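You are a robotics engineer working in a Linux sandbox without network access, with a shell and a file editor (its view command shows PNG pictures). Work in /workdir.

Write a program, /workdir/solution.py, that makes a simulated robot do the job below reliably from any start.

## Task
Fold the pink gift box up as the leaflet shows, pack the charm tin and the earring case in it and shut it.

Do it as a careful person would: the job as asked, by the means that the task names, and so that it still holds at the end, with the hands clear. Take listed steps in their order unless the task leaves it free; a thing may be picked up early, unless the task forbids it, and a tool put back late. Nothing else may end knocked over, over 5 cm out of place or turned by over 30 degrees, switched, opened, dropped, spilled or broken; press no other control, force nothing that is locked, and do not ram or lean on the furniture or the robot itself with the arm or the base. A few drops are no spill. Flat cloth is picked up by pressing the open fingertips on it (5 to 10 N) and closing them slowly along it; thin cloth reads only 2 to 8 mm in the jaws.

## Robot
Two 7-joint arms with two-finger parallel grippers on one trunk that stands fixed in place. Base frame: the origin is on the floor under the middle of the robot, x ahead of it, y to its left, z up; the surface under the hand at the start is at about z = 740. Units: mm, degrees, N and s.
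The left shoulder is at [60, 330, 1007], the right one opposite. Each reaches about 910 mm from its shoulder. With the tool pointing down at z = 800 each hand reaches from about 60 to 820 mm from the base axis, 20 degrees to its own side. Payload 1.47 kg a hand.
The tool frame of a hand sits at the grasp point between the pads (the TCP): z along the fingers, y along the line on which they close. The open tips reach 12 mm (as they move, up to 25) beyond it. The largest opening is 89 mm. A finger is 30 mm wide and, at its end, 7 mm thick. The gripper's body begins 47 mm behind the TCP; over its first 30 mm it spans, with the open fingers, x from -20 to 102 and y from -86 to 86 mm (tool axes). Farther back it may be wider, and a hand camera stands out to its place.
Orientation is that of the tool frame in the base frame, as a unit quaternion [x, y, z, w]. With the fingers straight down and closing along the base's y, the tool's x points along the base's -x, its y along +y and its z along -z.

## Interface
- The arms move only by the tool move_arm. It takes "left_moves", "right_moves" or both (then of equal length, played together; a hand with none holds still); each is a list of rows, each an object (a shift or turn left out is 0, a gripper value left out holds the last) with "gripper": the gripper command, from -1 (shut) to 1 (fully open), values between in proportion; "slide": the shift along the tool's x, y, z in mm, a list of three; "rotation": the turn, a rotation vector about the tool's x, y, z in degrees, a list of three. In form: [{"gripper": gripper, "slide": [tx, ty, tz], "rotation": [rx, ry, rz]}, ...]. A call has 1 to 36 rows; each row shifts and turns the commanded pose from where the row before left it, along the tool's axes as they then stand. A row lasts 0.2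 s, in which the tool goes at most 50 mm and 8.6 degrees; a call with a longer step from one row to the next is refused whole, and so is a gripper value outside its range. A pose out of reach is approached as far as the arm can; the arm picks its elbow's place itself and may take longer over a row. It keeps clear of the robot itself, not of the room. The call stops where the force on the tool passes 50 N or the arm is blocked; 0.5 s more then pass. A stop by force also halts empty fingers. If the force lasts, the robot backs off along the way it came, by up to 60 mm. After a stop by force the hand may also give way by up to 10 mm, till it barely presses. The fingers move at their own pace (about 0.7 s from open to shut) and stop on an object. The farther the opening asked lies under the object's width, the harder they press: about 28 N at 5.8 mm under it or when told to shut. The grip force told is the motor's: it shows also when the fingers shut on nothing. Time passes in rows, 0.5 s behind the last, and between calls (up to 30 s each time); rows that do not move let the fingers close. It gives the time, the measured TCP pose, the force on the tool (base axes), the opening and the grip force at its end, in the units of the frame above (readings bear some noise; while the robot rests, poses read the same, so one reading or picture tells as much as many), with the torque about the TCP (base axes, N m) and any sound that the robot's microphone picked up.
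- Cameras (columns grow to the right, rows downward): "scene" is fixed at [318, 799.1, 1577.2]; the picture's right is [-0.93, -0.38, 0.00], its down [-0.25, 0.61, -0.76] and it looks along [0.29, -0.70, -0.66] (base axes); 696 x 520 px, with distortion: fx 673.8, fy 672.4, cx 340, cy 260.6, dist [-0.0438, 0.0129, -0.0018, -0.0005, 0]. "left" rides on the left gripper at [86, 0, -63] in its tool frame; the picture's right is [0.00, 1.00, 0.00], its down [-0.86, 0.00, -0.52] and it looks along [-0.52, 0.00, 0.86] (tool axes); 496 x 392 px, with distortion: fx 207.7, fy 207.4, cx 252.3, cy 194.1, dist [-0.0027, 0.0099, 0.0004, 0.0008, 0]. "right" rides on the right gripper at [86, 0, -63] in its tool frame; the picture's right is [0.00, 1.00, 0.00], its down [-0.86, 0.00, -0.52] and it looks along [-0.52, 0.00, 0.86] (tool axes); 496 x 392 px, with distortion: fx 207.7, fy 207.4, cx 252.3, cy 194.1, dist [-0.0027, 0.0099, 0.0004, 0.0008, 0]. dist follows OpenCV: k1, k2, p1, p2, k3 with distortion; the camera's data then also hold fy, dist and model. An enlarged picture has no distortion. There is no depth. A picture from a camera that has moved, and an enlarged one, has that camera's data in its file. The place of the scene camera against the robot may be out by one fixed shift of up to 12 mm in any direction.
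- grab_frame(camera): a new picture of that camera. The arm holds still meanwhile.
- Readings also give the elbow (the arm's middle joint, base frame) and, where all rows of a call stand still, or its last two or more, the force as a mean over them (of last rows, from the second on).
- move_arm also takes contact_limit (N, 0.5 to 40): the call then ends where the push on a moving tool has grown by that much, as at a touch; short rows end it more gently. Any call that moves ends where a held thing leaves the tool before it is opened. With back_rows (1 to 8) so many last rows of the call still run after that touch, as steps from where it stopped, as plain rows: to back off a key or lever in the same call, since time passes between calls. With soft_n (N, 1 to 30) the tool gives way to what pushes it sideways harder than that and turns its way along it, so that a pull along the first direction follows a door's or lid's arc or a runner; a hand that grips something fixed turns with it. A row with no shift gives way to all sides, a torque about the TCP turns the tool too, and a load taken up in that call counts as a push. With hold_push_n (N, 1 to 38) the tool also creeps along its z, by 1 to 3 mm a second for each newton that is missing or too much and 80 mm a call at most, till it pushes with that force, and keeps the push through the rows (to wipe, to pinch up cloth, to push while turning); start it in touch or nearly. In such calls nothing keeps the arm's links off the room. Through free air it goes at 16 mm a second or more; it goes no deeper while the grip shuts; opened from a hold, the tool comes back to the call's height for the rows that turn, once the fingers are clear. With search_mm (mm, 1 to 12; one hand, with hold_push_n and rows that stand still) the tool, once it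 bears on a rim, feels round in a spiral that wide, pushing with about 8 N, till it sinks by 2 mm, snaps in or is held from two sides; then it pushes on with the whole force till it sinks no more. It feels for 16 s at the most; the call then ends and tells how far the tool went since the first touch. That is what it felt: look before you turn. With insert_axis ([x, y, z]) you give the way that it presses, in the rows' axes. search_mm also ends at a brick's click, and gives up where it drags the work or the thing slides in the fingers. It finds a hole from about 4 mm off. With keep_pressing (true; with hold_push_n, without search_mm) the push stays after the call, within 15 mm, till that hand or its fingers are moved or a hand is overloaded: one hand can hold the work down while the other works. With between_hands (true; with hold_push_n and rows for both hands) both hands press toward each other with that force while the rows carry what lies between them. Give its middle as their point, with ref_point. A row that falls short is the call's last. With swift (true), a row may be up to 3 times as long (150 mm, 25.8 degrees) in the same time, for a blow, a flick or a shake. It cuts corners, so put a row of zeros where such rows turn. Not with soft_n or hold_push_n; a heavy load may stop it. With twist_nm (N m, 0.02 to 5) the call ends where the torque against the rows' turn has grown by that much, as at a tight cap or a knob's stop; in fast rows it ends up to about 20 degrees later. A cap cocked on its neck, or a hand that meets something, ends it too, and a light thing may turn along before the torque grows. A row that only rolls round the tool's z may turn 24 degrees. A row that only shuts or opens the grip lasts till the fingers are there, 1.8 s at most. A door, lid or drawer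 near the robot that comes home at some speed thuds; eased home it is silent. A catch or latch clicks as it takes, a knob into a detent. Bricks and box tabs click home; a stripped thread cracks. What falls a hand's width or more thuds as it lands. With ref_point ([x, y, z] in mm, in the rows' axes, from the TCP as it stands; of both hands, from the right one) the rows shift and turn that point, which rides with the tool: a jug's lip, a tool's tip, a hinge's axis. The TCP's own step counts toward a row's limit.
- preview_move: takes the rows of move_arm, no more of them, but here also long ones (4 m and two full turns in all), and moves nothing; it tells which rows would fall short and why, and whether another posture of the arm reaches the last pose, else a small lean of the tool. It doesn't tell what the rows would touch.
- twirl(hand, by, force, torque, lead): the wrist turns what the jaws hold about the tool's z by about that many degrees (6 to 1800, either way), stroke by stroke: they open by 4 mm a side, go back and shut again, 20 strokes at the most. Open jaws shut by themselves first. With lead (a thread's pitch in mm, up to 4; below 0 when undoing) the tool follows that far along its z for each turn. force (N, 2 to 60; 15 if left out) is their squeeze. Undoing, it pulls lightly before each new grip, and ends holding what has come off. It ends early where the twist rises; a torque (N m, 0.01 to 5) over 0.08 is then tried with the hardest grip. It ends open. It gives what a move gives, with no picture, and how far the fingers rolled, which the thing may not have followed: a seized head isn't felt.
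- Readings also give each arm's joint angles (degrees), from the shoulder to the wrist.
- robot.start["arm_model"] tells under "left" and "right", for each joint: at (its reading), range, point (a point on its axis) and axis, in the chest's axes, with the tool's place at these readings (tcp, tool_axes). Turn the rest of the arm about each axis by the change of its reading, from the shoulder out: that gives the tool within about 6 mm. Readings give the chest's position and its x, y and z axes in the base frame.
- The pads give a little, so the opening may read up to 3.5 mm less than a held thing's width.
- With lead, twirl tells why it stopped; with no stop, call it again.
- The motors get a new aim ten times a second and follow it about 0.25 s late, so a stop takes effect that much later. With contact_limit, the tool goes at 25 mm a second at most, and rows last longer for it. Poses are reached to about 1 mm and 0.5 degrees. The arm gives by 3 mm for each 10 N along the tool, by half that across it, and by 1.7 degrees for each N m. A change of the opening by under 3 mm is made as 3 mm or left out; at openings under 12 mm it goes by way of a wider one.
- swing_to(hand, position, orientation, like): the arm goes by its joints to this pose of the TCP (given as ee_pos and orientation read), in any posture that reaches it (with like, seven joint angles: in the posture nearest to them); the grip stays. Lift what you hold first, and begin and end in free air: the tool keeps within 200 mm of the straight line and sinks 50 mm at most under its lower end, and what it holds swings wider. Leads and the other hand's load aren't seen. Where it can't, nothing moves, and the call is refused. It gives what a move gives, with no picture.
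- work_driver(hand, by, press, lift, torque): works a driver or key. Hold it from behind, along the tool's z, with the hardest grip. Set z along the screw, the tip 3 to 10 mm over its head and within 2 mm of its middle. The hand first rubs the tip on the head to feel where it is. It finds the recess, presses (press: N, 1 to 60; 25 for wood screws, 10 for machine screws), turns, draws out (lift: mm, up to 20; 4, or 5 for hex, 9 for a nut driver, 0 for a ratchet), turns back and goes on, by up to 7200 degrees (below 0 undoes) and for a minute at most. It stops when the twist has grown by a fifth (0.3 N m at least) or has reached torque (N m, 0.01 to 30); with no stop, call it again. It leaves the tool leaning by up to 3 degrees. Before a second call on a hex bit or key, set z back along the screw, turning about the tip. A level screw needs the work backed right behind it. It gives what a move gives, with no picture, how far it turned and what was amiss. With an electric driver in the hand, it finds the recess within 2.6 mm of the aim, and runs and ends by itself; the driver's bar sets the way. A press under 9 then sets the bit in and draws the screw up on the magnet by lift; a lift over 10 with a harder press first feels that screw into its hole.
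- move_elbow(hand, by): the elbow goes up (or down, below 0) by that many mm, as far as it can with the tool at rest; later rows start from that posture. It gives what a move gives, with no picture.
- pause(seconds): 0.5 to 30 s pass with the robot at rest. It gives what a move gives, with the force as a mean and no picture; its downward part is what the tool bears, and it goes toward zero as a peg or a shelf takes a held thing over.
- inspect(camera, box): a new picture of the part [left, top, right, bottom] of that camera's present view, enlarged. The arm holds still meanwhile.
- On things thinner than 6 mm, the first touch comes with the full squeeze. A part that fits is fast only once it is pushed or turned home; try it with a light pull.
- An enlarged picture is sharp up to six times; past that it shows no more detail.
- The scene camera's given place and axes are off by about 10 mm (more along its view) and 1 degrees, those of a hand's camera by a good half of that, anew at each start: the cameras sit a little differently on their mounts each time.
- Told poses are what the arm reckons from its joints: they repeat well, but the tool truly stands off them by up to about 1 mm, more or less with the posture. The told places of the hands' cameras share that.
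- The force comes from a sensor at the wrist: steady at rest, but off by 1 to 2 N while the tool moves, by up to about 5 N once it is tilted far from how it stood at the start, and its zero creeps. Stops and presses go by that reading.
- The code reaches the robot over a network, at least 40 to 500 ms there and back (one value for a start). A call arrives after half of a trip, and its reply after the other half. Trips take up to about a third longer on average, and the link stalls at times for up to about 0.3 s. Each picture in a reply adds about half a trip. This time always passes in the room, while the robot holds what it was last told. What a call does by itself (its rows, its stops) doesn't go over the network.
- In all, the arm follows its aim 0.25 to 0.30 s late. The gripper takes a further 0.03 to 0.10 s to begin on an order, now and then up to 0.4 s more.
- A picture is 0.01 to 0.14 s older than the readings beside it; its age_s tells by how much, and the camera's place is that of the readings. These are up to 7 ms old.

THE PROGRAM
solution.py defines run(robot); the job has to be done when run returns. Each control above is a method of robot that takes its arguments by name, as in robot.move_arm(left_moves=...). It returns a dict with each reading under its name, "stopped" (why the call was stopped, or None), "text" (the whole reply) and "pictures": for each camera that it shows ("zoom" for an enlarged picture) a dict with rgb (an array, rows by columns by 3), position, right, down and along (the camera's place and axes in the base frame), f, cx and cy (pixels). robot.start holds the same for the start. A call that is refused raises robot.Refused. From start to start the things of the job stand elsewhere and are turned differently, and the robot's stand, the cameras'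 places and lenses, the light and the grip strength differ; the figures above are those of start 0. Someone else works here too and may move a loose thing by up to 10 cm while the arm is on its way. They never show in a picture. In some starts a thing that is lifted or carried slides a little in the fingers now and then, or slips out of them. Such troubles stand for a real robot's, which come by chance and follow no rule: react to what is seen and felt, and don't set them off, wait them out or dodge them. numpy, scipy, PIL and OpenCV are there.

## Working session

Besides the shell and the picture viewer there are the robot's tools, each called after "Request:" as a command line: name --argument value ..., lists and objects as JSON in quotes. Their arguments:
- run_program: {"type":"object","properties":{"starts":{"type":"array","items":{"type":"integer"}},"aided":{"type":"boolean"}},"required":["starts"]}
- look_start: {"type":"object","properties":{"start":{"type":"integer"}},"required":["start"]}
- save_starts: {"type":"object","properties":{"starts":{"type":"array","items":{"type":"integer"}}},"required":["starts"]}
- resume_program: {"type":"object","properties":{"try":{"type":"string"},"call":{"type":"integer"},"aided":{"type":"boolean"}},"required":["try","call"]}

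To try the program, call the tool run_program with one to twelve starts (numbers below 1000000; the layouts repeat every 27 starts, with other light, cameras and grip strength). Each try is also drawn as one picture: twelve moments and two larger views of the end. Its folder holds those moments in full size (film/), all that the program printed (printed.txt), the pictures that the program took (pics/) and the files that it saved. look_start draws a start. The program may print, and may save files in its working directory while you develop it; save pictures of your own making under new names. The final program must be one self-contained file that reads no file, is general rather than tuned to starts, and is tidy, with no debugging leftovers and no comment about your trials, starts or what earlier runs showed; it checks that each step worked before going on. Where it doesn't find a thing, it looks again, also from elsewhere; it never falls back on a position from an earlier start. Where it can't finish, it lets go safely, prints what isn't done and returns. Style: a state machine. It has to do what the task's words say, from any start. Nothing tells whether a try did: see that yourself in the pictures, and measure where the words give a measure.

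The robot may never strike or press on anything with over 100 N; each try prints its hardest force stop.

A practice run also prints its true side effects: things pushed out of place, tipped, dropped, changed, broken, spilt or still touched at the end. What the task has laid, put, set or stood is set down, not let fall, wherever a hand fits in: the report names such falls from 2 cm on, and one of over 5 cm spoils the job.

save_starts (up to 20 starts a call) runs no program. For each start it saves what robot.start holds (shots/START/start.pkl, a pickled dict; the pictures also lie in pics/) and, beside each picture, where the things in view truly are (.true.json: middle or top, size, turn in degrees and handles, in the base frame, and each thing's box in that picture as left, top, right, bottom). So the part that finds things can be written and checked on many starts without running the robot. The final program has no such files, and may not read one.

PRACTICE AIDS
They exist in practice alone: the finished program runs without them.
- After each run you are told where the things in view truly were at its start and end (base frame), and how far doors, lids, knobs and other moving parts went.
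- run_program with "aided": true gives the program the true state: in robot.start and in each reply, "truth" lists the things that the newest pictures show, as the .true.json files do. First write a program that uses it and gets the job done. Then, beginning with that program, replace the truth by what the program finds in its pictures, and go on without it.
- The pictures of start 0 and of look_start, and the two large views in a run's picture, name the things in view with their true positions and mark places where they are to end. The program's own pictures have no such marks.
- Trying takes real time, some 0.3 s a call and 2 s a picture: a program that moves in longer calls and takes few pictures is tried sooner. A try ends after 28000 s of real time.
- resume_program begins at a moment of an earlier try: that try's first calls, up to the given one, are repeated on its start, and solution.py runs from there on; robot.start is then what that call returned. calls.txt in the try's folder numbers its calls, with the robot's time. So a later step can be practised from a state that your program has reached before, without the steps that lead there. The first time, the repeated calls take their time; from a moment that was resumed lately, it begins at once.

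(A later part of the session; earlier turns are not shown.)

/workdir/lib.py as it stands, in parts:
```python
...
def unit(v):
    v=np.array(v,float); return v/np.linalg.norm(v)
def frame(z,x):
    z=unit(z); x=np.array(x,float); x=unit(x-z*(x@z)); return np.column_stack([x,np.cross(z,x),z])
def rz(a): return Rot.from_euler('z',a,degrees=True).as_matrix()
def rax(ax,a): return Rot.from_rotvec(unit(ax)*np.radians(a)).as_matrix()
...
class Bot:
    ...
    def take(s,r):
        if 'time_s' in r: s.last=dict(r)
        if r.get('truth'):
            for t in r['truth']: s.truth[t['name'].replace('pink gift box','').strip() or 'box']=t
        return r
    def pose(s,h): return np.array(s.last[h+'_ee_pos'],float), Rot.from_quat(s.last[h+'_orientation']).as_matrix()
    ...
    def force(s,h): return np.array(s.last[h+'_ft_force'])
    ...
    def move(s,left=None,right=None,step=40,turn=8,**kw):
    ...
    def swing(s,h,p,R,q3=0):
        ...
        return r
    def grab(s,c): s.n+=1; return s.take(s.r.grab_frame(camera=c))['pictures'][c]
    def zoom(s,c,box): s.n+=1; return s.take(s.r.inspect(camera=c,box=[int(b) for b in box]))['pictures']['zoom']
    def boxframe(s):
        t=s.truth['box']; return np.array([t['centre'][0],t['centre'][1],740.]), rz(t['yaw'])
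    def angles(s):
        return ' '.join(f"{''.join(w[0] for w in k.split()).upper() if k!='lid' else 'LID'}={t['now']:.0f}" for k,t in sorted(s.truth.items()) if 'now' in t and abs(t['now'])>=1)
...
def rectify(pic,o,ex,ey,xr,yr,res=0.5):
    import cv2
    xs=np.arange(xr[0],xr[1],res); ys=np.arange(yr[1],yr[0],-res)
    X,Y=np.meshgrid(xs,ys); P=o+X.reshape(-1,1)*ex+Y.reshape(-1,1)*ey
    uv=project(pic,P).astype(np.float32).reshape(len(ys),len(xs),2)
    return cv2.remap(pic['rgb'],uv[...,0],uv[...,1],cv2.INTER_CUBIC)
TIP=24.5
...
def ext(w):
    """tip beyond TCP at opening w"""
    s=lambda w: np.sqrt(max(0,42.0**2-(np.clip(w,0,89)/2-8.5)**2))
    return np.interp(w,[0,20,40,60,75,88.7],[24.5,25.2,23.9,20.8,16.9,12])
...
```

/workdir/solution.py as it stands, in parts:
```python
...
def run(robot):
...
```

```bash
cd /workdir
python3 - <<'EOF'
import json,numpy as np,collections
from lib import *
D=collections.defaultdict(list)
for i in range(27):
    T={}
    for c in('scene','left','right'):
        for x in json.load(open(f'shots/{i}/pics/000_{c}.true.json'))['things']: T[x['name'].replace('pink gift box','').strip()]=x
    o=np.array(T['']['centre']); 
    # refine yaw from part centres later
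    B=rz(T['']['yaw'])
    for k,x in T.items():
        for f in('centre','pivot','top'):
            if f in x and ('now' in x or k=='inside'): D[k,f].append(B.T@(np.array(x[f])-o))
        if 'handles' in x: D[k,'h'].append(B.T@(np.array(x['handles'][0])-o))
np.set_printoptions(precision=2)
for k in sorted(D): print(k,len(D[k]),np.mean(D[k],0)[:2],np.std(D[k],0)[:2])
EOF
```

```text
('back wall', 'centre') 26 [ 0.07 92.36] [0.67 0.45]
('back wall', 'pivot') 26 [ 0.09 66.5 ] [0.49 0.36]
('front wall', 'centre') 25 [ -0.04 -92.12] [0.73 0.38]
('front wall', 'pivot') 25 [ -0.07 -66.53] [0.53 0.41]
('inner wall', 'centre') 22 [   0.02 -149.65] [0.93 0.41]
('inner wall', 'h') 22 [   0.02 -166.56] [0.95 0.45]
('inner wall', 'pivot') 22 [  -0.01 -124.39] [0.77 0.5 ]
('inside', 'top') 27 [-0.04  1.8 ] [0.48 0.46]
('left back ear', 'centre') 24 [-107.05   91.9 ] [0.66 0.69]
('left back ear', 'h') 24 [-96.92 113.76] [0.7  0.64]
('left back ear', 'pivot') 24 [-107.83   63.16] [0.35 0.74]
('left front ear', 'centre') 24 [-107.09  -92.33] [0.68 0.76]
('left front ear', 'h') 24 [ -96.89 -115.1 ] [0.65 0.76]
('left front ear', 'pivot') 24 [-107.83  -63.09] [0.48 0.7 ]
('left lid wing', 'centre') 16 [-96.04 182.23] [1.03 0.68]
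('left lid wing', 'h') 16 [-112.11  194.42] [1.13 0.71]
('left lid wing', 'pivot') 16 [-77.09 179.31] [1.07 0.61]
('left side', 'centre') 25 [-107.21   -0.01] [0.39 0.8 ]
('left side', 'pivot') 25 [-81.43  -0.11] [0.32 0.56]
('lid', 'centre') 18 [ -0.05 179.38] [1.01 0.38]
('lid', 'pivot') 18 [ -0.03 117.69] [0.72 0.39]
('lid flap', 'centre') 7 [  0.25 261.76] [1.48 0.48]
('lid flap', 'h') 7 [  0.12 275.75] [1.4  0.46]
('lid flap', 'pivot') 7 [  0.16 240.62] [1.51 0.49]
('right back ear', 'centre') 26 [107.02  91.75] [0.67 0.66]
('right back ear', 'h') 26 [102.73 113.75] [0.83 0.63]
('right back ear', 'pivot') 26 [107.73  63.07] [0.48 0.65]
('right front ear', 'centre') 24 [106.95 -92.49] [0.57 0.63]
('right front ear', 'h') 24 [ 102.69 -115.1 ] [0.69 0.58]
('right front ear', 'pivot') 24 [107.83 -63.23] [0.54 0.68]
('right lid wing', 'centre') 18 [ 96.04 182.16] [1.16 0.77]
('right lid wing', 'h') 18 [111.98 194.39] [1.26 0.79]
('right lid wing', 'pivot') 18 [ 77.02 179.41] [1.18 0.6 ]
('right side', 'centre') 25 [107.13   0.07] [0.4  0.62]
('right side', 'pivot') 25 [81.47 -0.01] [0.41 0.53]
('wall top', 'centre') 24 [  -0.07 -121.05] [0.81 0.32]
('wall top', 'pivot') 24 [  -0.09 -117.61] [0.8  0.41]
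```

View /workdir/runs/012_start23/film.png

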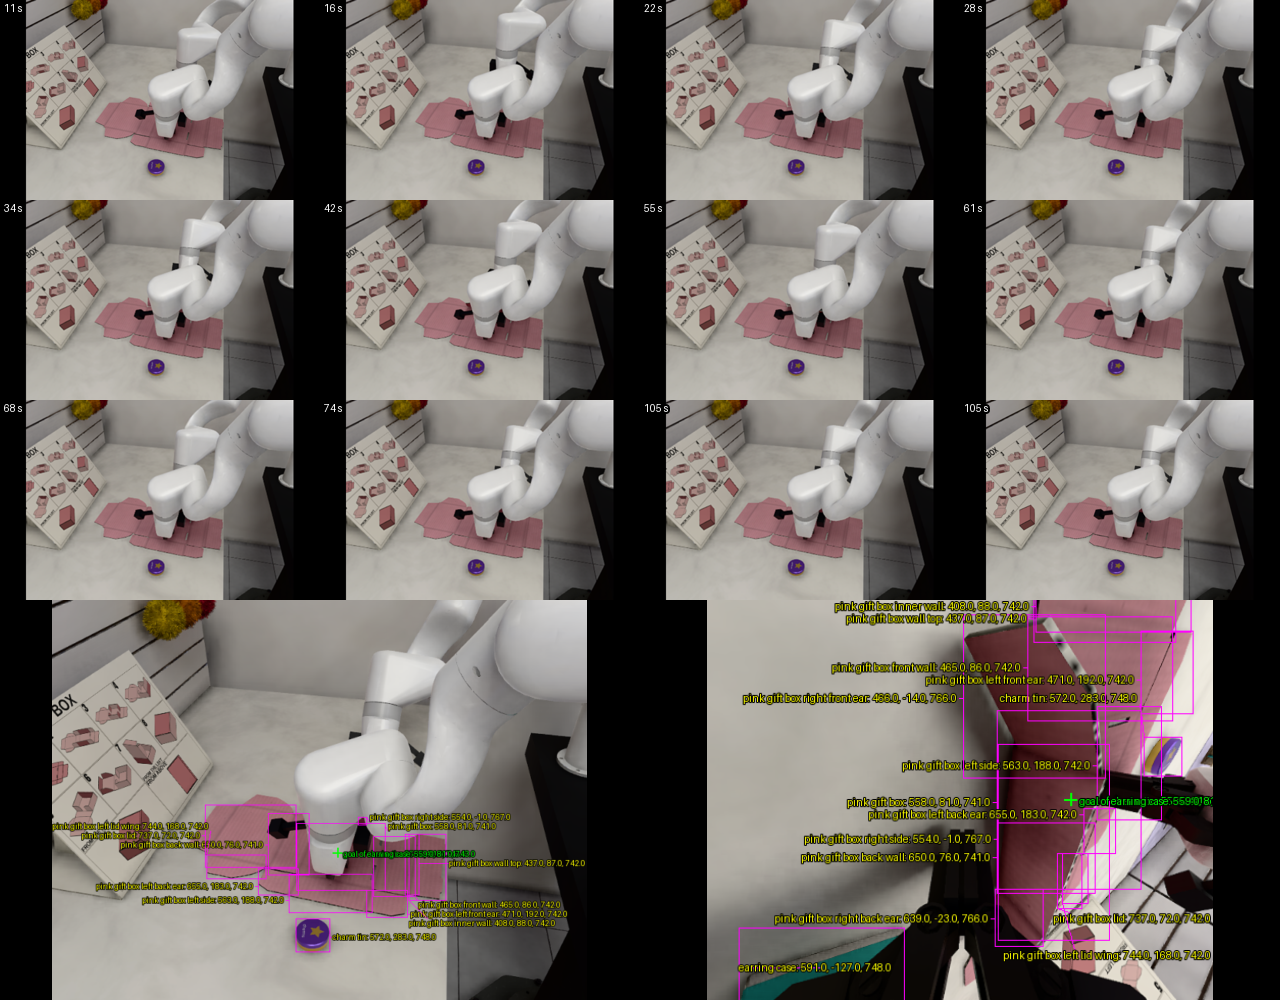

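```bash
cd /workdir
python3 - <<'EOF'
from lib import *
import cv2
tiles=[]
for i in range(27):
    d=pickle.load(open(f'shots/{i}/start.pkl','rb'))
    im=None
    for c in('scene','right','left'):
        p=d['pictures'][c]
        r=rectify(p,np.array([0,0,740.]),np.array([0,-1.,0]),np.array([1.,0,0]),(-800,800),(200,1050),4)
        if c=='left':
            m=(r.max(2)>50); 
            ys=-np.arange(-800,800,4); m&=(ys[None,:]>(d['left_ee_pos'][1]+d['right_ee_pos'][1])/2)
            im[m]=r[m]
        elif c=='right':
            m=r.max(2)>50; im[m]=r[m]
        else: im=r
    im=im.copy()
    for x in(380,800): cv2.line(im,(0,(1050-x)//4),(400,(1050-x)//4),(255,0,0),1)
    cv2.line(im,(200,0),(200,300),(0,0,255),1)
    cv2.putText(im,str(i),(5,25),0,0.8,(255,255,0),2); tiles.append(im)
tiles+=[tiles[0]*0]*3
cv2.imwrite('my/tops.jpg',np.vstack([np.hstack(tiles[r*5:r*5+5]) for r in range(6)])[:,:,::-1])
EOF
```

```text
(no output)
```

View /workdir/my/tops.jpg

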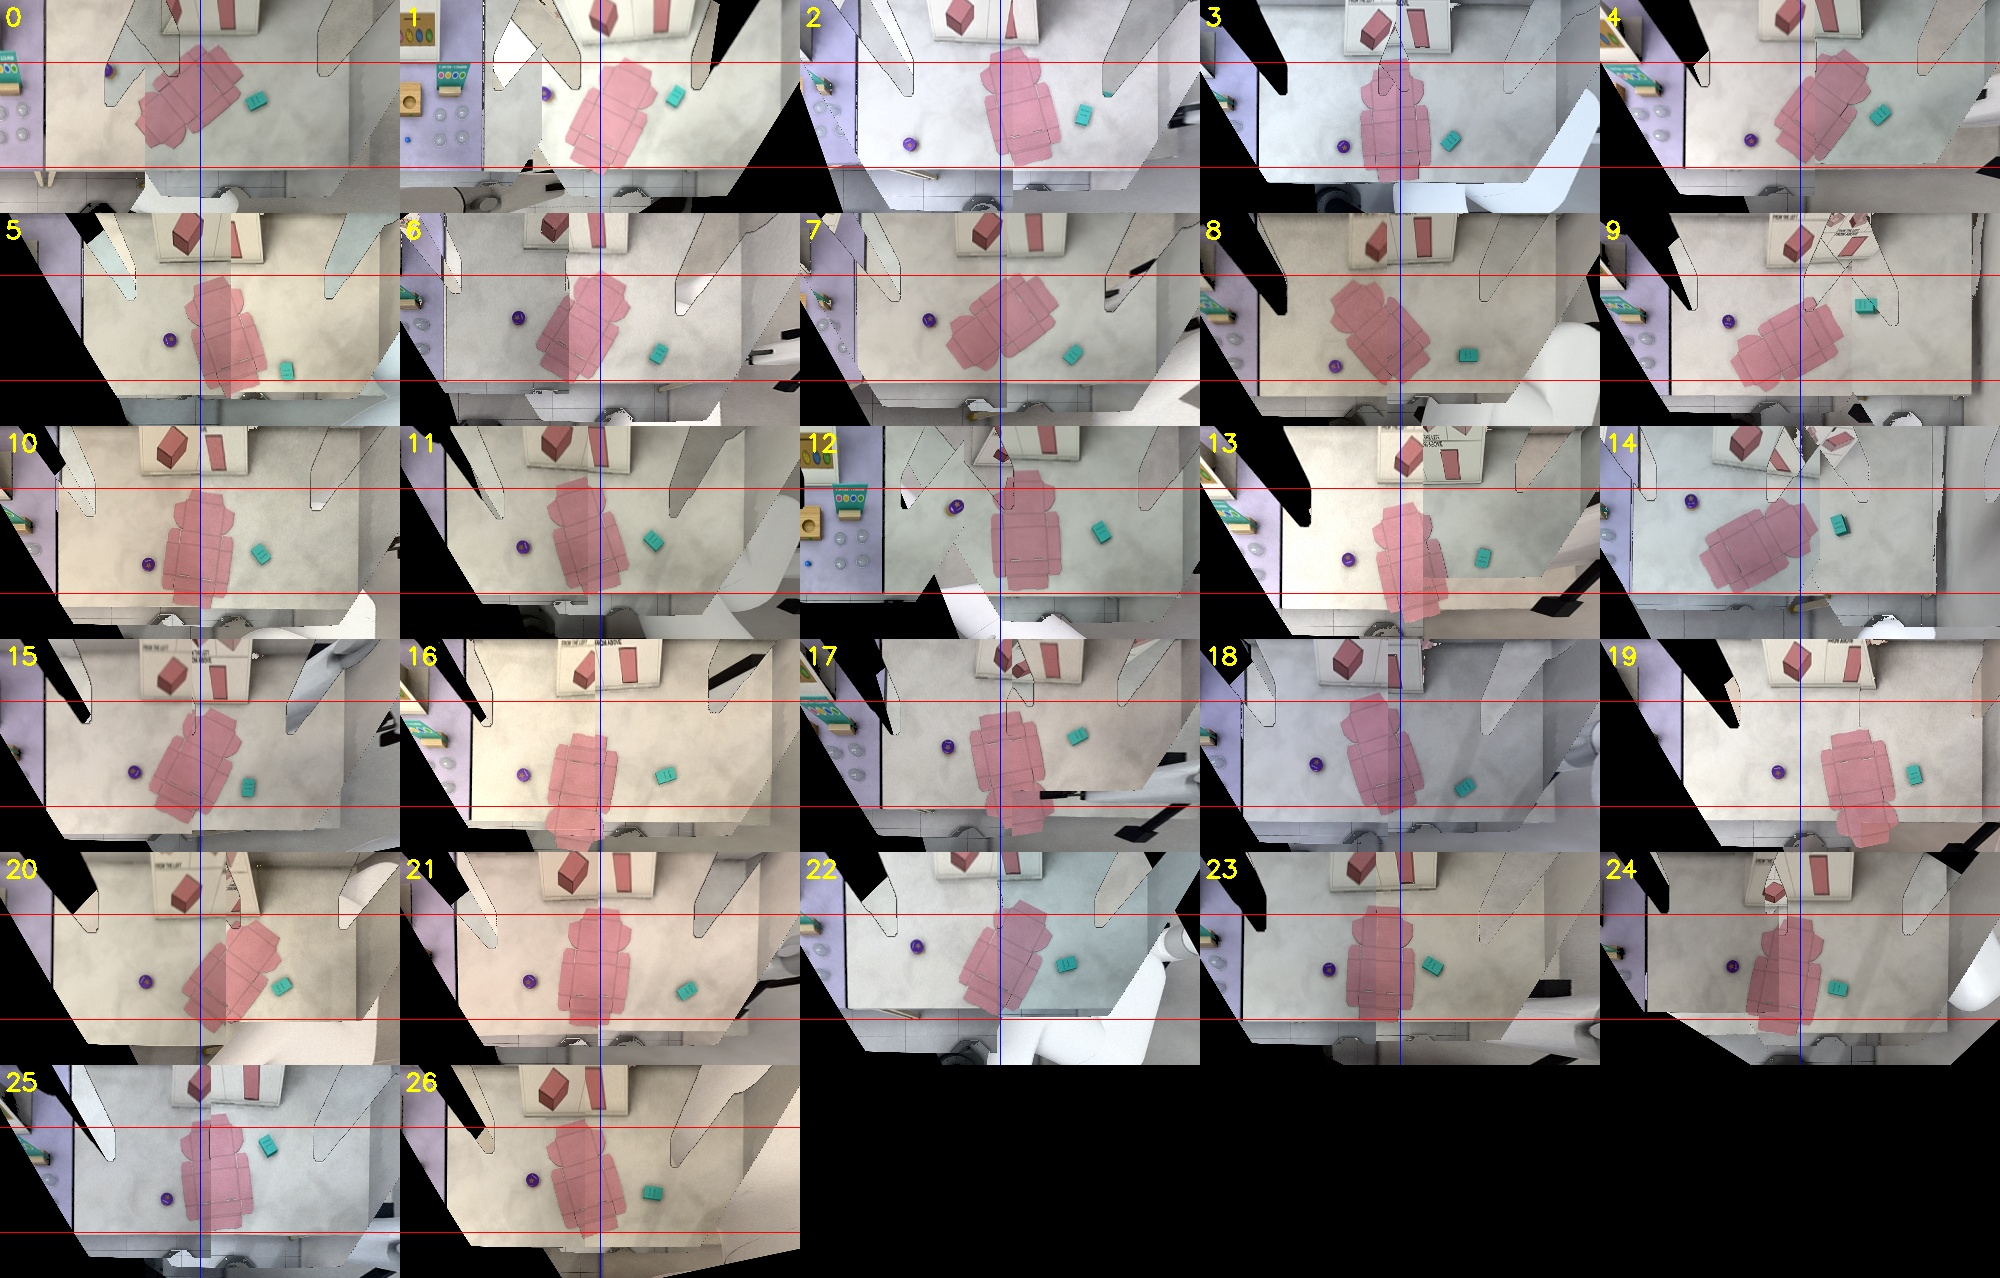

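```bash
cd /workdir
cat > steps.py <<'EOF'
from lib import *
SG={'right':1,'left':-1}; OTHER={'right':'left','left':'right'}
T=2.7; X=np.array([1.,0,0]); Y=np.array([0,1.,0]); Z=np.array([0,0,1.])
STILL=[(None,None)]
def ori(cam,lean=(0,0)):
    """box-frame tool axes: camera toward cam, hand leaning toward lean (degrees)"""
    R=frame(-Z,cam); a=np.hypot(*lean)
    return R if a<1e-6 else rax(np.cross(Z,[lean[0],lean[1],0]),a)@R
def cs(a): return np.cos(np.radians(a)),np.sin(np.radians(a))
class Job:
    def __init__(s,robot):
        s.b=Bot(robot); s.find()
    def find(s): s.o,s.B=s.b.boxframe()
    def P(s,tip,R,g=None,e=TIP):
        R=s.B@R; return (s.o+s.B@np.array(tip,float)-R[:,2]*e,R,g)
    def tip(s,h,cmd=False):
        p,R=s.b.cmd[h] if cmd else s.b.pose(h); return s.B.T@(p+R[:,2]*ext(s.b.last[h+'_width'])-s.o)
    def F(s,h): return s.B.T@np.array(s.b.last.get(h+'_mean force',s.b.force(h)))
    def go(s,h,wps,**kw): return s.b.move(**{h:wps},**kw)
    def say(s,tag,h=None):
        t=s.b.truth['box']; d=s.B.T@(np.array(t['centre'])-s.o)
        x=f" {h[0]}{s.tip(h)} F{s.F(h)} oF{s.F(OTHER[h])}" if h else ''
        print(f"{s.b.n} {tag}{x} box({d[0]:.0f},{d[1]:.0f},{d[2]:.0f}) y{t['yaw']:.0f} {s.b.angles()}".replace('  ',' '))
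    def rise(s,h,z=100):
        p,R=s.b.cmd[h]; return (p+Z*max(0,z-s.tip(h,True)[2]),R)
    def hold(s,h,x,y,n=20,lean=15,z0=T,cam=None,over=90,leanv=None):
        R=ori(SG[h]*X if cam is None else cam,(SG[h]*lean,0) if leanv is None else leanv)
        low=max(abs(R[2,0])*12+4*(abs(R[2,0])+abs(R[2,2])-1)*0,0)+abs(R[2,1])*6.25+4*(1-abs(R[2,2]))
        s.go(h,[s.rise(h,over),s.P((x,y,over),R,-1),s.P((x,y,z0+low+6),R)])
        s.go(h,[s.P((x,y,z0+low),R),s.P((x,y-n*0.1,z0+low-n/2),R)],step=3)
        s.find(); s.say('hold',h)
    def lift(s,h,H,u,L,top=55,pre=7,cam=Y,over=90):
        R=ori(cam); H=np.array([H[0],H[1],0.])
        def Q(a,r,dz=0):
            c,sn=cs(a); return s.P(H+u*(r*c+6.25)+Z*(r*sn+dz),R,-1)
        s.go(h,[s.rise(h,over),Q(0,L+5,over),Q(0,L+5,6)])
        s.go(h,[Q(0,L+5,-1),Q(0,L-pre,-1)],step=4); s.say('edge',h)
        s.go(h,[Q(a,L-pre) for a in np.arange(5,top+1,5)]); s.say('lifted',h)
        s.go(h,[Q(top,L+12)])
    def sweep(s,h,H,u,L,top,a0=15,d=8,back=55):
        R=ori(u if abs(u[0])>0.5 else u); H=np.array([H[0],H[1],T/2])
        def Q(a,out=0):
            c,sn=cs(a)
            if a<=90: C=H+u*(L*c+T/2*sn+4-1+out)+Z*(L*sn-T/2*c-d)
            else: C=H+u*((L-d)*c+(T/2+3)*sn)+Z*((L-d)*sn-(T/2+3)*c)
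            return s.P(C+u*12-Z*4+Z*max(0,6-C[2]),R)
        q=Q(a0,8)
        s.go(h,[(q[0]+Z*40,q[1]),q])
        s.go(h,[Q(a) for a in np.linspace(a0,top,int((top-a0)/7)+1)]+STILL); s.say('swept',h)
        s.go(h,[Q(a) for a in np.linspace(top,back,6)]+[Q(back,8)]); s.say('free',h)
    def side(s,h):
        g=SG[h]
        s.go(h,[s.rise(h,90),s.P((g*140,0,90),ori(Y))])
        s.hold(OTHER[h],-g*35,0,n=24)
        s.lift(h,(g*81.45,0),g*X,51)
        s.sweep(h,(g*81.45,0),g*X,51.4,136)
    def ear(s,h,f,top=150,r=42,z=14):
        g=SG[h]; R=ori(g*X); H=np.array([g*(81.45+2),f*63.15,0])
        def Q(e,out=0):
            c,sn=cs(e); d=np.array([-g*sn,f*c,0]); n=np.array([g*c,f*sn,0])
            corner=np.array([g*16*np.clip(c*4,-1,1),f*10*np.clip(sn*4,0,1),0])
            return s.P(H+d*r+n*(T/2+out)+corner+Z*z,R)
        q=Q(0,26)
        s.go(h,[s.rise(h,85),(q[0]+Z*(85-z),q[1]),q])
        for a,b_ in((0,45),(45,90),(90,120),(120,top)):
            s.go(h,[Q(e) for e in np.linspace(a,b_,5)]+STILL); 
        s.say('ear',h)
        s.go(h,[Q(e) for e in np.linspace(top,55,8)]+STILL); s.go(h,[s.rise(h,85)]); s.say('free',h)
    def slide(s,h,c,yaw):
        R=ori(Y); e=ext(88.7)
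        s.go(h,[s.P((0,30,100),R,1,e),s.P((0,30,10),R,1,e)])
        s.go(h,[s.P((0,30,T-4),R,1,e)],step=3); s.say('press',h)
        s.o=np.array([c[0],c[1],740.]); s.B=rz(yaw)
        s.go(h,[s.P((0,30,T-4),R,1,e)],step=10,turn=4); s.say('slid',h)
        s.go(h,[s.P((0,30,100),R,1,e)]); s.find()
EOF
cat > solution.py <<'EOF'
import sys; sys.path.insert(0,'/workdir')
from steps import *
def run(robot):
    j=Job(robot); b=j.b
    for h in SG: b.swing(h,*j.P((SG[h]*200,0,200),ori(Y))[:2])
    j.slide('right',(460,0),-90)
    j.side('right'); j.side('left')
    for f in(-1,1): j.ear('left',f)
    j.go('left',[j.P((-140,0,90),ori(-X))])
    j.go('right',[j.rise('right',90),j.P((140,0,90),ori(X))])
    j.hold('left',-45,0,n=14)
    for f in(-1,1): j.ear('right',f)
    b.grab('scene')
EOF
```

```text
(no output)
```

Request:
run_program --starts '[21]' --aided true

```text
start 21: the program ran to its end; ended at 126 s after 59 calls; force stops 1, the hardest at 50 N; side effects: set box left side is still touched; picture: runs/013_start21/film.png
truly, at the start (base frame, mm): pink gift box middle [529.0, 27.0, 741.0], turned -97.0 degrees; charm tin middle [531.0, 275.0, 748.0], turned 51.0 degrees; pink gift box inside top [531.0, 27.0, 743.0], turned -97.0 degrees; earring case middle [484.0, -339.0, 748.0], turned -147.0 degrees; pink gift box left front ear middle [451.0, 144.0, 741.0], turned to -0.0 degrees (shut 90.0, open 0.0); pink gift box right front ear middle [424.0, -68.0, 741.0], turned to -0.0 degrees (shut 90.0, open 0.0); pink gift box left side middle [543.0, 133.0, 741.0], turned to -0.0 degrees (shut 90.0, open 0.0); pink gift box wall top middle [409.0, 42.0, 741.0], turned to -0.0 degrees (shut 90.0, open 0.0); pink gift box right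 side middle [516.0, -80.0, 741.0], turned to -0.0 degrees (shut 90.0, open 0.0); pink gift box front wall middle [438.0, 38.0, 741.0], turned to -0.0 degrees (shut 90.0, open 0.0); pink gift box inner wall middle [381.0, 45.0, 741.0], turned to -0.0 degrees (shut 90.0, open 0.0); pink gift box right back ear middle [607.0, -91.0, 741.0], turned to 0.0 degrees (shut 90.0, open 0.0); pink gift box left back ear middle [634.0, 121.0, 741.0], turned to 0.0 degrees (shut 90.0, open 0.0); pink gift box back wall middle [621.0, 15.0, 741.0], turned to -0.0 degrees (shut 90.0, open 0.0); pink gift box right lid wing middle [698.0, -91.0, 741.0], turned to 0.0 degrees (shut 90.0, open 0.0); pink gift box left lid wing middle [722.0, 99.0, 741.0], turned to 0.0 degrees (shut 90.0, open 0.0)
truly, at the end (base frame, mm): pink gift box middle [493.0, -29.0, 742.0], turned -96.0 degrees; charm tin middle [531.0, 275.0, 748.0], turned 51.0 degrees; pink gift box inside top [495.0, -29.0, 743.0], turned -96.0 degrees; pink gift box left side middle [504.0, 78.0, 741.0], turned to 0.0 degrees (shut 90.0, open 0.0); pink gift box left front ear middle [432.0, 85.0, 769.0], turned to 71.8 degrees (shut 90.0, open 0.0); pink gift box left back ear middle [595.0, 68.0, 742.0], turned to 1.3 degrees (shut 90.0, open 0.0); pink gift box right back ear middle [575.0, -129.0, 765.0], turned to -1.1 degrees (shut 90.0, open 0.0); pink gift box right side middle [484.0, -119.0, 766.0], turned to 69.3 degrees (shut 90.0, open 0.0); pink gift box front wall middle [401.0, -20.0, 742.0], turned to 0.0 degrees (shut 90.0, open 0.0); pink gift box back wall middle [585.0, -38.0, 742.0], turned to 0.0 degrees (shut 90.0, open 0.0); pink gift box wall top middle [372.0, -17.0, 742.0], turned to 1.4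 degrees (shut 90.0, open 0.0); pink gift box inner wall middle [344.0, -14.0, 743.0], turned to 1.3 degrees (shut 90.0, open 0.0); pink gift box right front ear middle [396.0, -98.0, 770.0], turned to 25.8 degrees (shut 90.0, open 0.0); pink gift box right lid wing middle [665.0, -143.0, 742.0], turned to 0.1 degrees (shut 90.0, open 0.0); pink gift box left lid wing middle [684.0, 48.0, 742.0], turned to 1.4 degrees (shut 90.0, open 0.0); pink gift box lid middle [671.0, -47.0, 742.0], turned to -0.0 degrees (shut 90.0, open 0.0)
truly, parts that move: pink gift box left front ear turns from 90 (shut) to 0 (open) degrees: -0 at the start, -1.8 to 140.8 on the way, 71.8 at the end; pink gift box right front ear turns from 90 (shut) to 0 (open) degrees: -0 at the start, -1.4 to 58.8 on the way, 25.8 at the end; pink gift box left side turns from 90 (shut) to 0 (open) degrees: -0 at the start, -9.8 to 135.4 on the way, 0 at the end; pink gift box wall top turns from 90 (shut) to 0 (open) degrees: -0 at the start, -0 to 7.5 on the way, 1.4 at the end; pink gift box right side turns from 90 (shut) to 0 (open) degrees: -0 at the start, -0 to 135 on the way, 69.3 at the end; pink gift box front wall turns from 90 (shut) to 0 (open) degrees: -0 at the start, -13 to 0.4 on the way, 0 at the end; pink gift box inner wall turns from 90 (shut) to 0 (open) degrees: -0 at the start, -0 to 5.2 on the way, 1.3 at the end; pink gift box right back ear turns from 90 (shut) to 0 (open) degrees: 0 at the start, -1.4 to 0.1 on the way, -1.1 at the end
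4 press r[ 0.2 30.5 2.9] F[ 2. -2.  6.3] oF[-0.1 0.1 0. ] box(-0,1,1) y-97 
5 slid r[-1. 32.6 2.6] F[-0.5 2.6 5.4] oF[ 0.2 -0.1 0.1] box(-15,27,1) y-93 
9 hold l[-34.6 -1.  5.7] F[-3.4 -7.1 22.5] oF[-0.1 -0. -0.4] box(0,0,1) y-93 
11 edge r[137.9 -0.3 -0.2] F[10. -1.6 2.9] oF[-3.5 -6.7 22.2] box(0,0,1) y-93 
12 lifted r[118.7  0.2 38.2] F[10.7 -1.8 7.1] oF[-3.7 -5.7 21.6] box(0,0,1) y-93 RS=50
15 swept r[67.6 0.1 31.8] F[ 4.1 -0.3 1.1] oF[-3.3 -5.4 21.7] box(0,0,1) y-93 RBE=-1 RFE=-1 RS=135
16 free r[135.4 -0.6 31.1] F[ 0.2 0.2 -0.4] oF[-3.3 -5.3 21.7] box(0,0,1) y-93 RBE=-1 RFE=-1 RS=69
19 hold r[35.4 0.5 6.1] F[ 4.5 -4. 19.4] oF[ 0.1 -0.2 0. ] box(0,0,1) y-93 RBE=-1 RFE=-1 RS=69
21 edge l[-139.  -0.5  -0.3] F[-10.5 -2.8  4.9] oF[ 4.9 -4.2 21.2] box(-1,-0,1) y-93 RBE=-1 RFE=-1 RS=69
22 lifted l[-119.3  -0.  38.7] F[-10.6 -3.8  7.7] oF[ 5.2 -4.1 21.1] box(0,0,1) y-93 LS=51 RBE=-1 RFE=-1 RS=69
25 swept l[-67.8 -0.  32.2] F[-4.5 0.1 1.6] oF[ 4.6 -3.5 20.8] box(-1,1,1) y-93 LBE=-2 LFE=-2 LS=135 RBE=-1 RFE=-1 RS=69
26 free l[-134.5  -0.3  31.3] F[-0.1 -0.3 -0.1] oF[ 4.6 -3.6 21. ] box(-1,1,1) y-93 LBE=-1 LFE=-1 LS=70 RBE=-1 RFE=-1 RS=69
31 ear l[-45.2 -37.4 14.4] F[ 0.4 -0.7 0.2] oF[ 3.7 -2.7 20.2] box(-1,1,1) y-93 LBE=-1 LFE=141 LS=66 RBE=-1 RFE=-1 RS=69
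33 free l[-66.5 -98.6 85.6] F[ 0.1 -0.1 -0.2] oF[ 3.7 -2.5 19.6] box(-1,1,1) y-93 LBE=-1 LFE=73 LS=54 RBE=-1 RFE=-1 RS=69
  stop 35 stopped in row 3 (right hand): the force
38 ear l[-45.3 35.  13.9] F[-0.6 0.6 0.1] oF[ 0.1 -1.5 2.5] box(59,-29,1) y-104 LBE=1 LFE=72 LS=74 RBE=-1 RFE=-1 RS=68
40 free l[-65.5 95.2 85. ] F[-0.1 0.4 -0.1] oF[0.9 0.2 1.8] box(59,-28,1) y-104 LBE=1 LFE=72 LS=65 RBE=-1 RFE=-1 RS=68
44 hold l[-137.6  6.9  3.3] F[-0.7 -3. 12. ] oF[ 0. -0.1 -0.7] box(0,0,14) y-104 BW=2 LBE=1 LFE=72 LLW=1 LS=11 RBE=-1 RFE=-1 RS=68
49 ear r[ 45.4 -33.7 26.5] F[ 1.2 -0.7 -0.1] oF[-4.  3.7 12.4] box(-36,47,13) y-94 BW=2 IW=1 LBE=1 LFE=72 LLW=2 LS=8 RBE=-1 RFE=59 RS=90 WT=1
51 free r[ 65.5 -95.4 97.1] F[ 0.1 0.4 -0.9] oF[-3.5 3. 11.9] box(-35,46,2) y-94 IW=1 LBE=1 LFE=72 LLW=2 RBE=-1 RFE=28 RS=69 WT=1
56 ear r[49.7 41.9 26.3] F[4.6 2.4 0. ] oF[-7.2 -0.8 15.2] box(-46,19,2) y-105 IW=1 LBE=2 LFE=72 LLW=1 RBE=-1 RFE=26 RS=94 WT=1
58 free r[ 67. 101.9 99.2] F[ 0.1 0.1 -0.1] oF[-4.9 0.9 13.5] box(-54,36,2) y-96 IW=1 LBE=1 LFE=72 LLW=1 RBE=-1 RFE=26 RS=69 WT=1
```

```bash
cd /workdir
cat > solution.py <<'EOF'
import sys; sys.path.insert(0,'/workdir')
from steps import *
def run(robot):
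    j=Job(robot); b=j.b
    for h in SG: b.swing(h,*j.P((SG[h]*200,0,200),ori(Y))[:2])
    def drag(R,g,e,depth,step,x0=40,n=3,d=12,tag=''):
        j.find()
        j.go('right',[j.P((x0,30,40),R,g,e),j.P((x0,30,8),R,g,e),j.P((x0,30,8),R,g,e)])
        j.go('right',[j.P((x0,30,T-depth),R,g,e)],step=3)
        for i in range(n):
            j.go('right',[j.P((x0,30-d*(i+1),T-depth),R,g,e)],step=step); 
            if i: j.say(tag,'right')
        j.go('right',[j.rise('right',40)])
    drag(ori(Y),-1,TIP,8,3,0,tag='closed free')
    drag(ori(Y),1,12,8,3,0,tag='open free')
    drag(ori(Y),1,12,8,-1*-12,0,d=-12,tag='open fast back')
    j.go('right',[j.P((140,0,90),ori(X),-1)]); j.find()
    j.hold('left',-45,0,n=40)
    drag(ori(X),-1,TIP,4,3,55,tag='held')
    drag(ori(X,(0,20)),-1,TIP,2,3,55,tag='held tilt')
    drag(ori(X,(0,-20)),-1,TIP,2,3,55,tag='held tilt-')
EOF
```

```text
(no output)
```

Request:
run_program --starts '[21]' --aided true

```text
start 21: the program ran to its end; ended at 69 s after 41 calls; force stops 0; side effects: set box is still touched; picture: runs/014_start21/film.png
truly, at the start (base frame, mm): pink gift box middle [529.0, 27.0, 741.0], turned -97.0 degrees; charm tin middle [531.0, 275.0, 748.0], turned 51.0 degrees; pink gift box inside top [531.0, 27.0, 743.0], turned -97.0 degrees; earring case middle [484.0, -339.0, 748.0], turned -147.0 degrees; pink gift box left front ear middle [451.0, 144.0, 741.0], turned to -0.0 degrees (shut 90.0, open 0.0); pink gift box right front ear middle [424.0, -68.0, 741.0], turned to -0.0 degrees (shut 90.0, open 0.0); pink gift box left side middle [543.0, 133.0, 741.0], turned to -0.0 degrees (shut 90.0, open 0.0); pink gift box wall top middle [409.0, 42.0, 741.0], turned to -0.0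 degrees (shut 90.0, open 0.0); pink gift box right side middle [516.0, -80.0, 741.0], turned to -0.0 degrees (shut 90.0, open 0.0); pink gift box front wall middle [438.0, 38.0, 741.0], turned to -0.0 degrees (shut 90.0, open 0.0); pink gift box inner wall middle [381.0, 45.0, 741.0], turned to -0.0 degrees (shut 90.0, open 0.0); pink gift box right back ear middle [607.0, -91.0, 741.0], turned to 0.0 degrees (shut 90.0, open 0.0); pink gift box left back ear middle [634.0, 121.0, 741.0], turned to 0.0 degrees (shut 90.0, open 0.0); pink gift box back wall middle [621.0, 15.0, 741.0], turned to -0.0 degrees (shut 90.0, open 0.0); pink gift box right lid wing middle [698.0, -91.0, 741.0], turned to 0.0 degrees (shut 90.0, open 0.0); pink gift box left lid wing middle [722.0, 99.0, 741.0], turned to 0.0 degrees (shut 90.0, open 0.0)
truly, at the end (base frame, mm): pink gift box middle [512.0, 38.0, 741.0], turned -97.0 degrees; charm tin middle [531.0, 275.0, 748.0], turned 51.0 degrees; pink gift box inside top [514.0, 38.0, 743.0], turned -97.0 degrees; pink gift box left side middle [526.0, 144.0, 742.0], turned to 0.3 degrees (shut 90.0, open 0.0); pink gift box right side middle [499.0, -68.0, 742.0], turned to 0.1 degrees (shut 90.0, open 0.0); pink gift box front wall middle [421.0, 50.0, 742.0], turned to 0.1 degrees (shut 90.0, open 0.0); pink gift box back wall middle [604.0, 26.0, 741.0], turned to 0.1 degrees (shut 90.0, open 0.0); pink gift box left back ear middle [617.0, 132.0, 742.0], turned to 0.2 degrees (shut 90.0, open 0.0); pink gift box left front ear middle [434.0, 156.0, 742.0], turned to 0.0 degrees (shut 90.0, open 0.0); pink gift box right front ear middle [407.0, -56.0, 742.0], turned to -0.0 degrees (shut 90.0, open 0.0); pink gift box right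 back ear middle [590.0, -80.0, 742.0], turned to 0.2 degrees (shut 90.0, open 0.0); pink gift box wall top middle [392.0, 54.0, 742.0], turned to -0.0 degrees (shut 90.0, open 0.0); pink gift box inner wall middle [364.0, 57.0, 742.0], turned to -0.0 degrees (shut 90.0, open 0.0); pink gift box lid middle [690.0, 15.0, 742.0], turned to -0.1 degrees (shut 90.0, open 0.0); pink gift box left lid wing middle [705.0, 110.0, 742.0], turned to 0.1 degrees (shut 90.0, open 0.0); pink gift box right lid wing middle [681.0, -80.0, 742.0], turned to 0.0 degrees (shut 90.0, open 0.0)
truly, parts that move: pink gift box left front ear turns from 90 (shut) to 0 (open) degrees: -0 at the start, -0 to -0 on the way, 0 at the end; pink gift box right front ear turns from 90 (shut) to 0 (open) degrees: -0 at the start, -0 to -0 on the way, -0 at the end; pink gift box left side turns from 90 (shut) to 0 (open) degrees: -0 at the start, -0 to 0.3 on the way, 0.3 at the end; pink gift box wall top turns from 90 (shut) to 0 (open) degrees: -0 at the start, -0 to -0 on the way, -0 at the end; pink gift box right side turns from 90 (shut) to 0 (open) degrees: -0 at the start, -0 to 0.1 on the way, 0.1 at the end; pink gift box front wall turns from 90 (shut) to 0 (open) degrees: -0 at the start, -0 to 0.2 on the way, 0.1 at the end; pink gift box inner wall turns from 90 (shut) to 0 (open) degrees: -0 at the start, -0 to -0 on the way, -0 at the end; pink gift box right back ear turns from 90 (shut) to 0 (open) degrees: 0 at the start, 0 to 0.2 on the way, 0.2 at the end
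6 closed free r[-1.3 12.6 2.6] F[1.3 4.4 9.8] oF[-0.1 -0.  0.1] box(-1,-11,1) y-97 
7 closed free r[-1.4 -0.2 2.5] F[1.2 3.6 8.9] oF[0. 0. 0.1] box(-2,-19,1) y-97 
12 open free r[-1.7 11.8 1.8] F[0.2 3.8 8.6] oF[-0.  0.1 0. ] box(-4,-17,1) y-97 
13 open free r[-1.4 -0.3 1.5] F[0.7 4.2 8.7] oF[0. 0. 0.1] box(-4,-28,1) y-97 
18 open fast back r[-4.5 53.2 1.6] F[ 0.3 -5.9 12.7] oF[-0.  0.1 0.1] box(-4,20,1) y-97 
19 open fast back r[-4.3 65.3 1.3] F[-0. -4.8 10.6] oF[ 0.1 0.1 -0.1] box(-5,31,1) y-97 
23 hold l[-45.2  0.6  5.7] F[ -5.1 -11.9 36.9] oF[ 0.2 0. -0.4] box(0,0,1) y-97 
27 held r[54.5 9.7 2.6] F[0.7 3.5 5.5] oF[-4.2 -9.5 35.8] box(1,1,1) y-97 
28 held r[54.8 -2.3 2.6] F[-0.1 3.3 5.2] oF[-3.9 -9.3 35.5] box(1,1,1) y-97 
33 held tilt r[55.2 8.6 3.9] F[0.1 2.8 3.9] oF[-4. -9.2 35.4] box(0,0,1) y-97 
34 held tilt r[54.5 -3.3 3.7] F[0.1 2.9 3.8] oF[-3.9 -9. 35.2] box(0,0,1) y-97 
39 held tilt- r[53.7 9.5 3.7] F[0.3 3. 5.1] oF[-3.5 -8.5 34.9] box(0,0,1) y-97 
40 held tilt- r[53.7 -1.8 3.6] F[0.2 3.2 5.3] oF[-3.5 -8.5 34.8] box(0,0,1) y-97
```

```bash
cd /workdir
python3 - <<'EOF'
s=open('/workdir/steps.py').read()
s=s.replace("""        s.go(h,[s.P((x,y,z0+low),R),s.P((x,y-n*0.1,z0+low-n/2),R)],step=3)
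""","""        q=s.P((x,y,z0+low),R); s.go(h,[q,(q[0]+s.press(h,q[0],n),q[1])],step=3)
""")
s=s.replace("    def lift(s,","""    def press(s,h,p,n):
        r=p-[60,-330*SG[h],0]; r[2]=0
        return -unit(r)*0.25*n-Z*n/2
    def lift(s,""")
s=s.replace("top=150,r=42,z=14","top=160,r=42,z=14").replace("q=Q(0,26)","q=Q(0,42)")
s=s.replace("""        for a,b_ in((0,45),(45,90),(90,120),(120,top)):
            s.go(h,[Q(e) for e in np.linspace(a,b_,5)]+STILL); 
""","""        s.go(h,[Q(0,28),Q(0,14)]+[Q(e) for e in np.linspace(0,top,20)]+STILL)
""")
s=s.replace("np.linspace(top,55,8)]+STILL); s.go(h,[s.rise(h,85)])","np.linspace(top,60,8)]+[Q(60,14)]); s.go(h,[s.rise(h,85)])")
s=s.replace("""        s.go(h,[s.P((0,30,T-4),R,1,e)],step=3); s.say('press',h)""","""        s.go(h,[s.P((0,30,T-11),R,1,e)],step=3); s.say('press',h)""").replace("s.go(h,[s.P((0,30,T-4),R,1,e)],step=10,turn=4)","s.go(h,[s.P((0,30,T-11),R,1,e)],step=8,turn=4)")
open('/workdir/steps.py','w').write(s)
EOF
cat > solution.py <<'EOF'
import sys; sys.path.insert(0,'/workdir')
from steps import *
def run(robot):
    j=Job(robot); b=j.b
    for h in SG: b.swing(h,*j.P((SG[h]*200,0,200),ori(Y))[:2])
    j.slide('right',(460,0),-90)
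    j.side('right'); j.side('left')
    for f in(-1,1): j.ear('left',f)
    j.go('left',[j.P((-140,0,90),ori(-X))])
    j.go('right',[j.rise('right',90),j.P((140,0,90),ori(X))])
    j.hold('left',-45,0,n=14)
    for f in(-1,1): j.ear('right',f)
    j.go('left',[j.rise('left',100)]); j.say('end')
    b.grab('scene')
EOF
```

```text
(no output)
```

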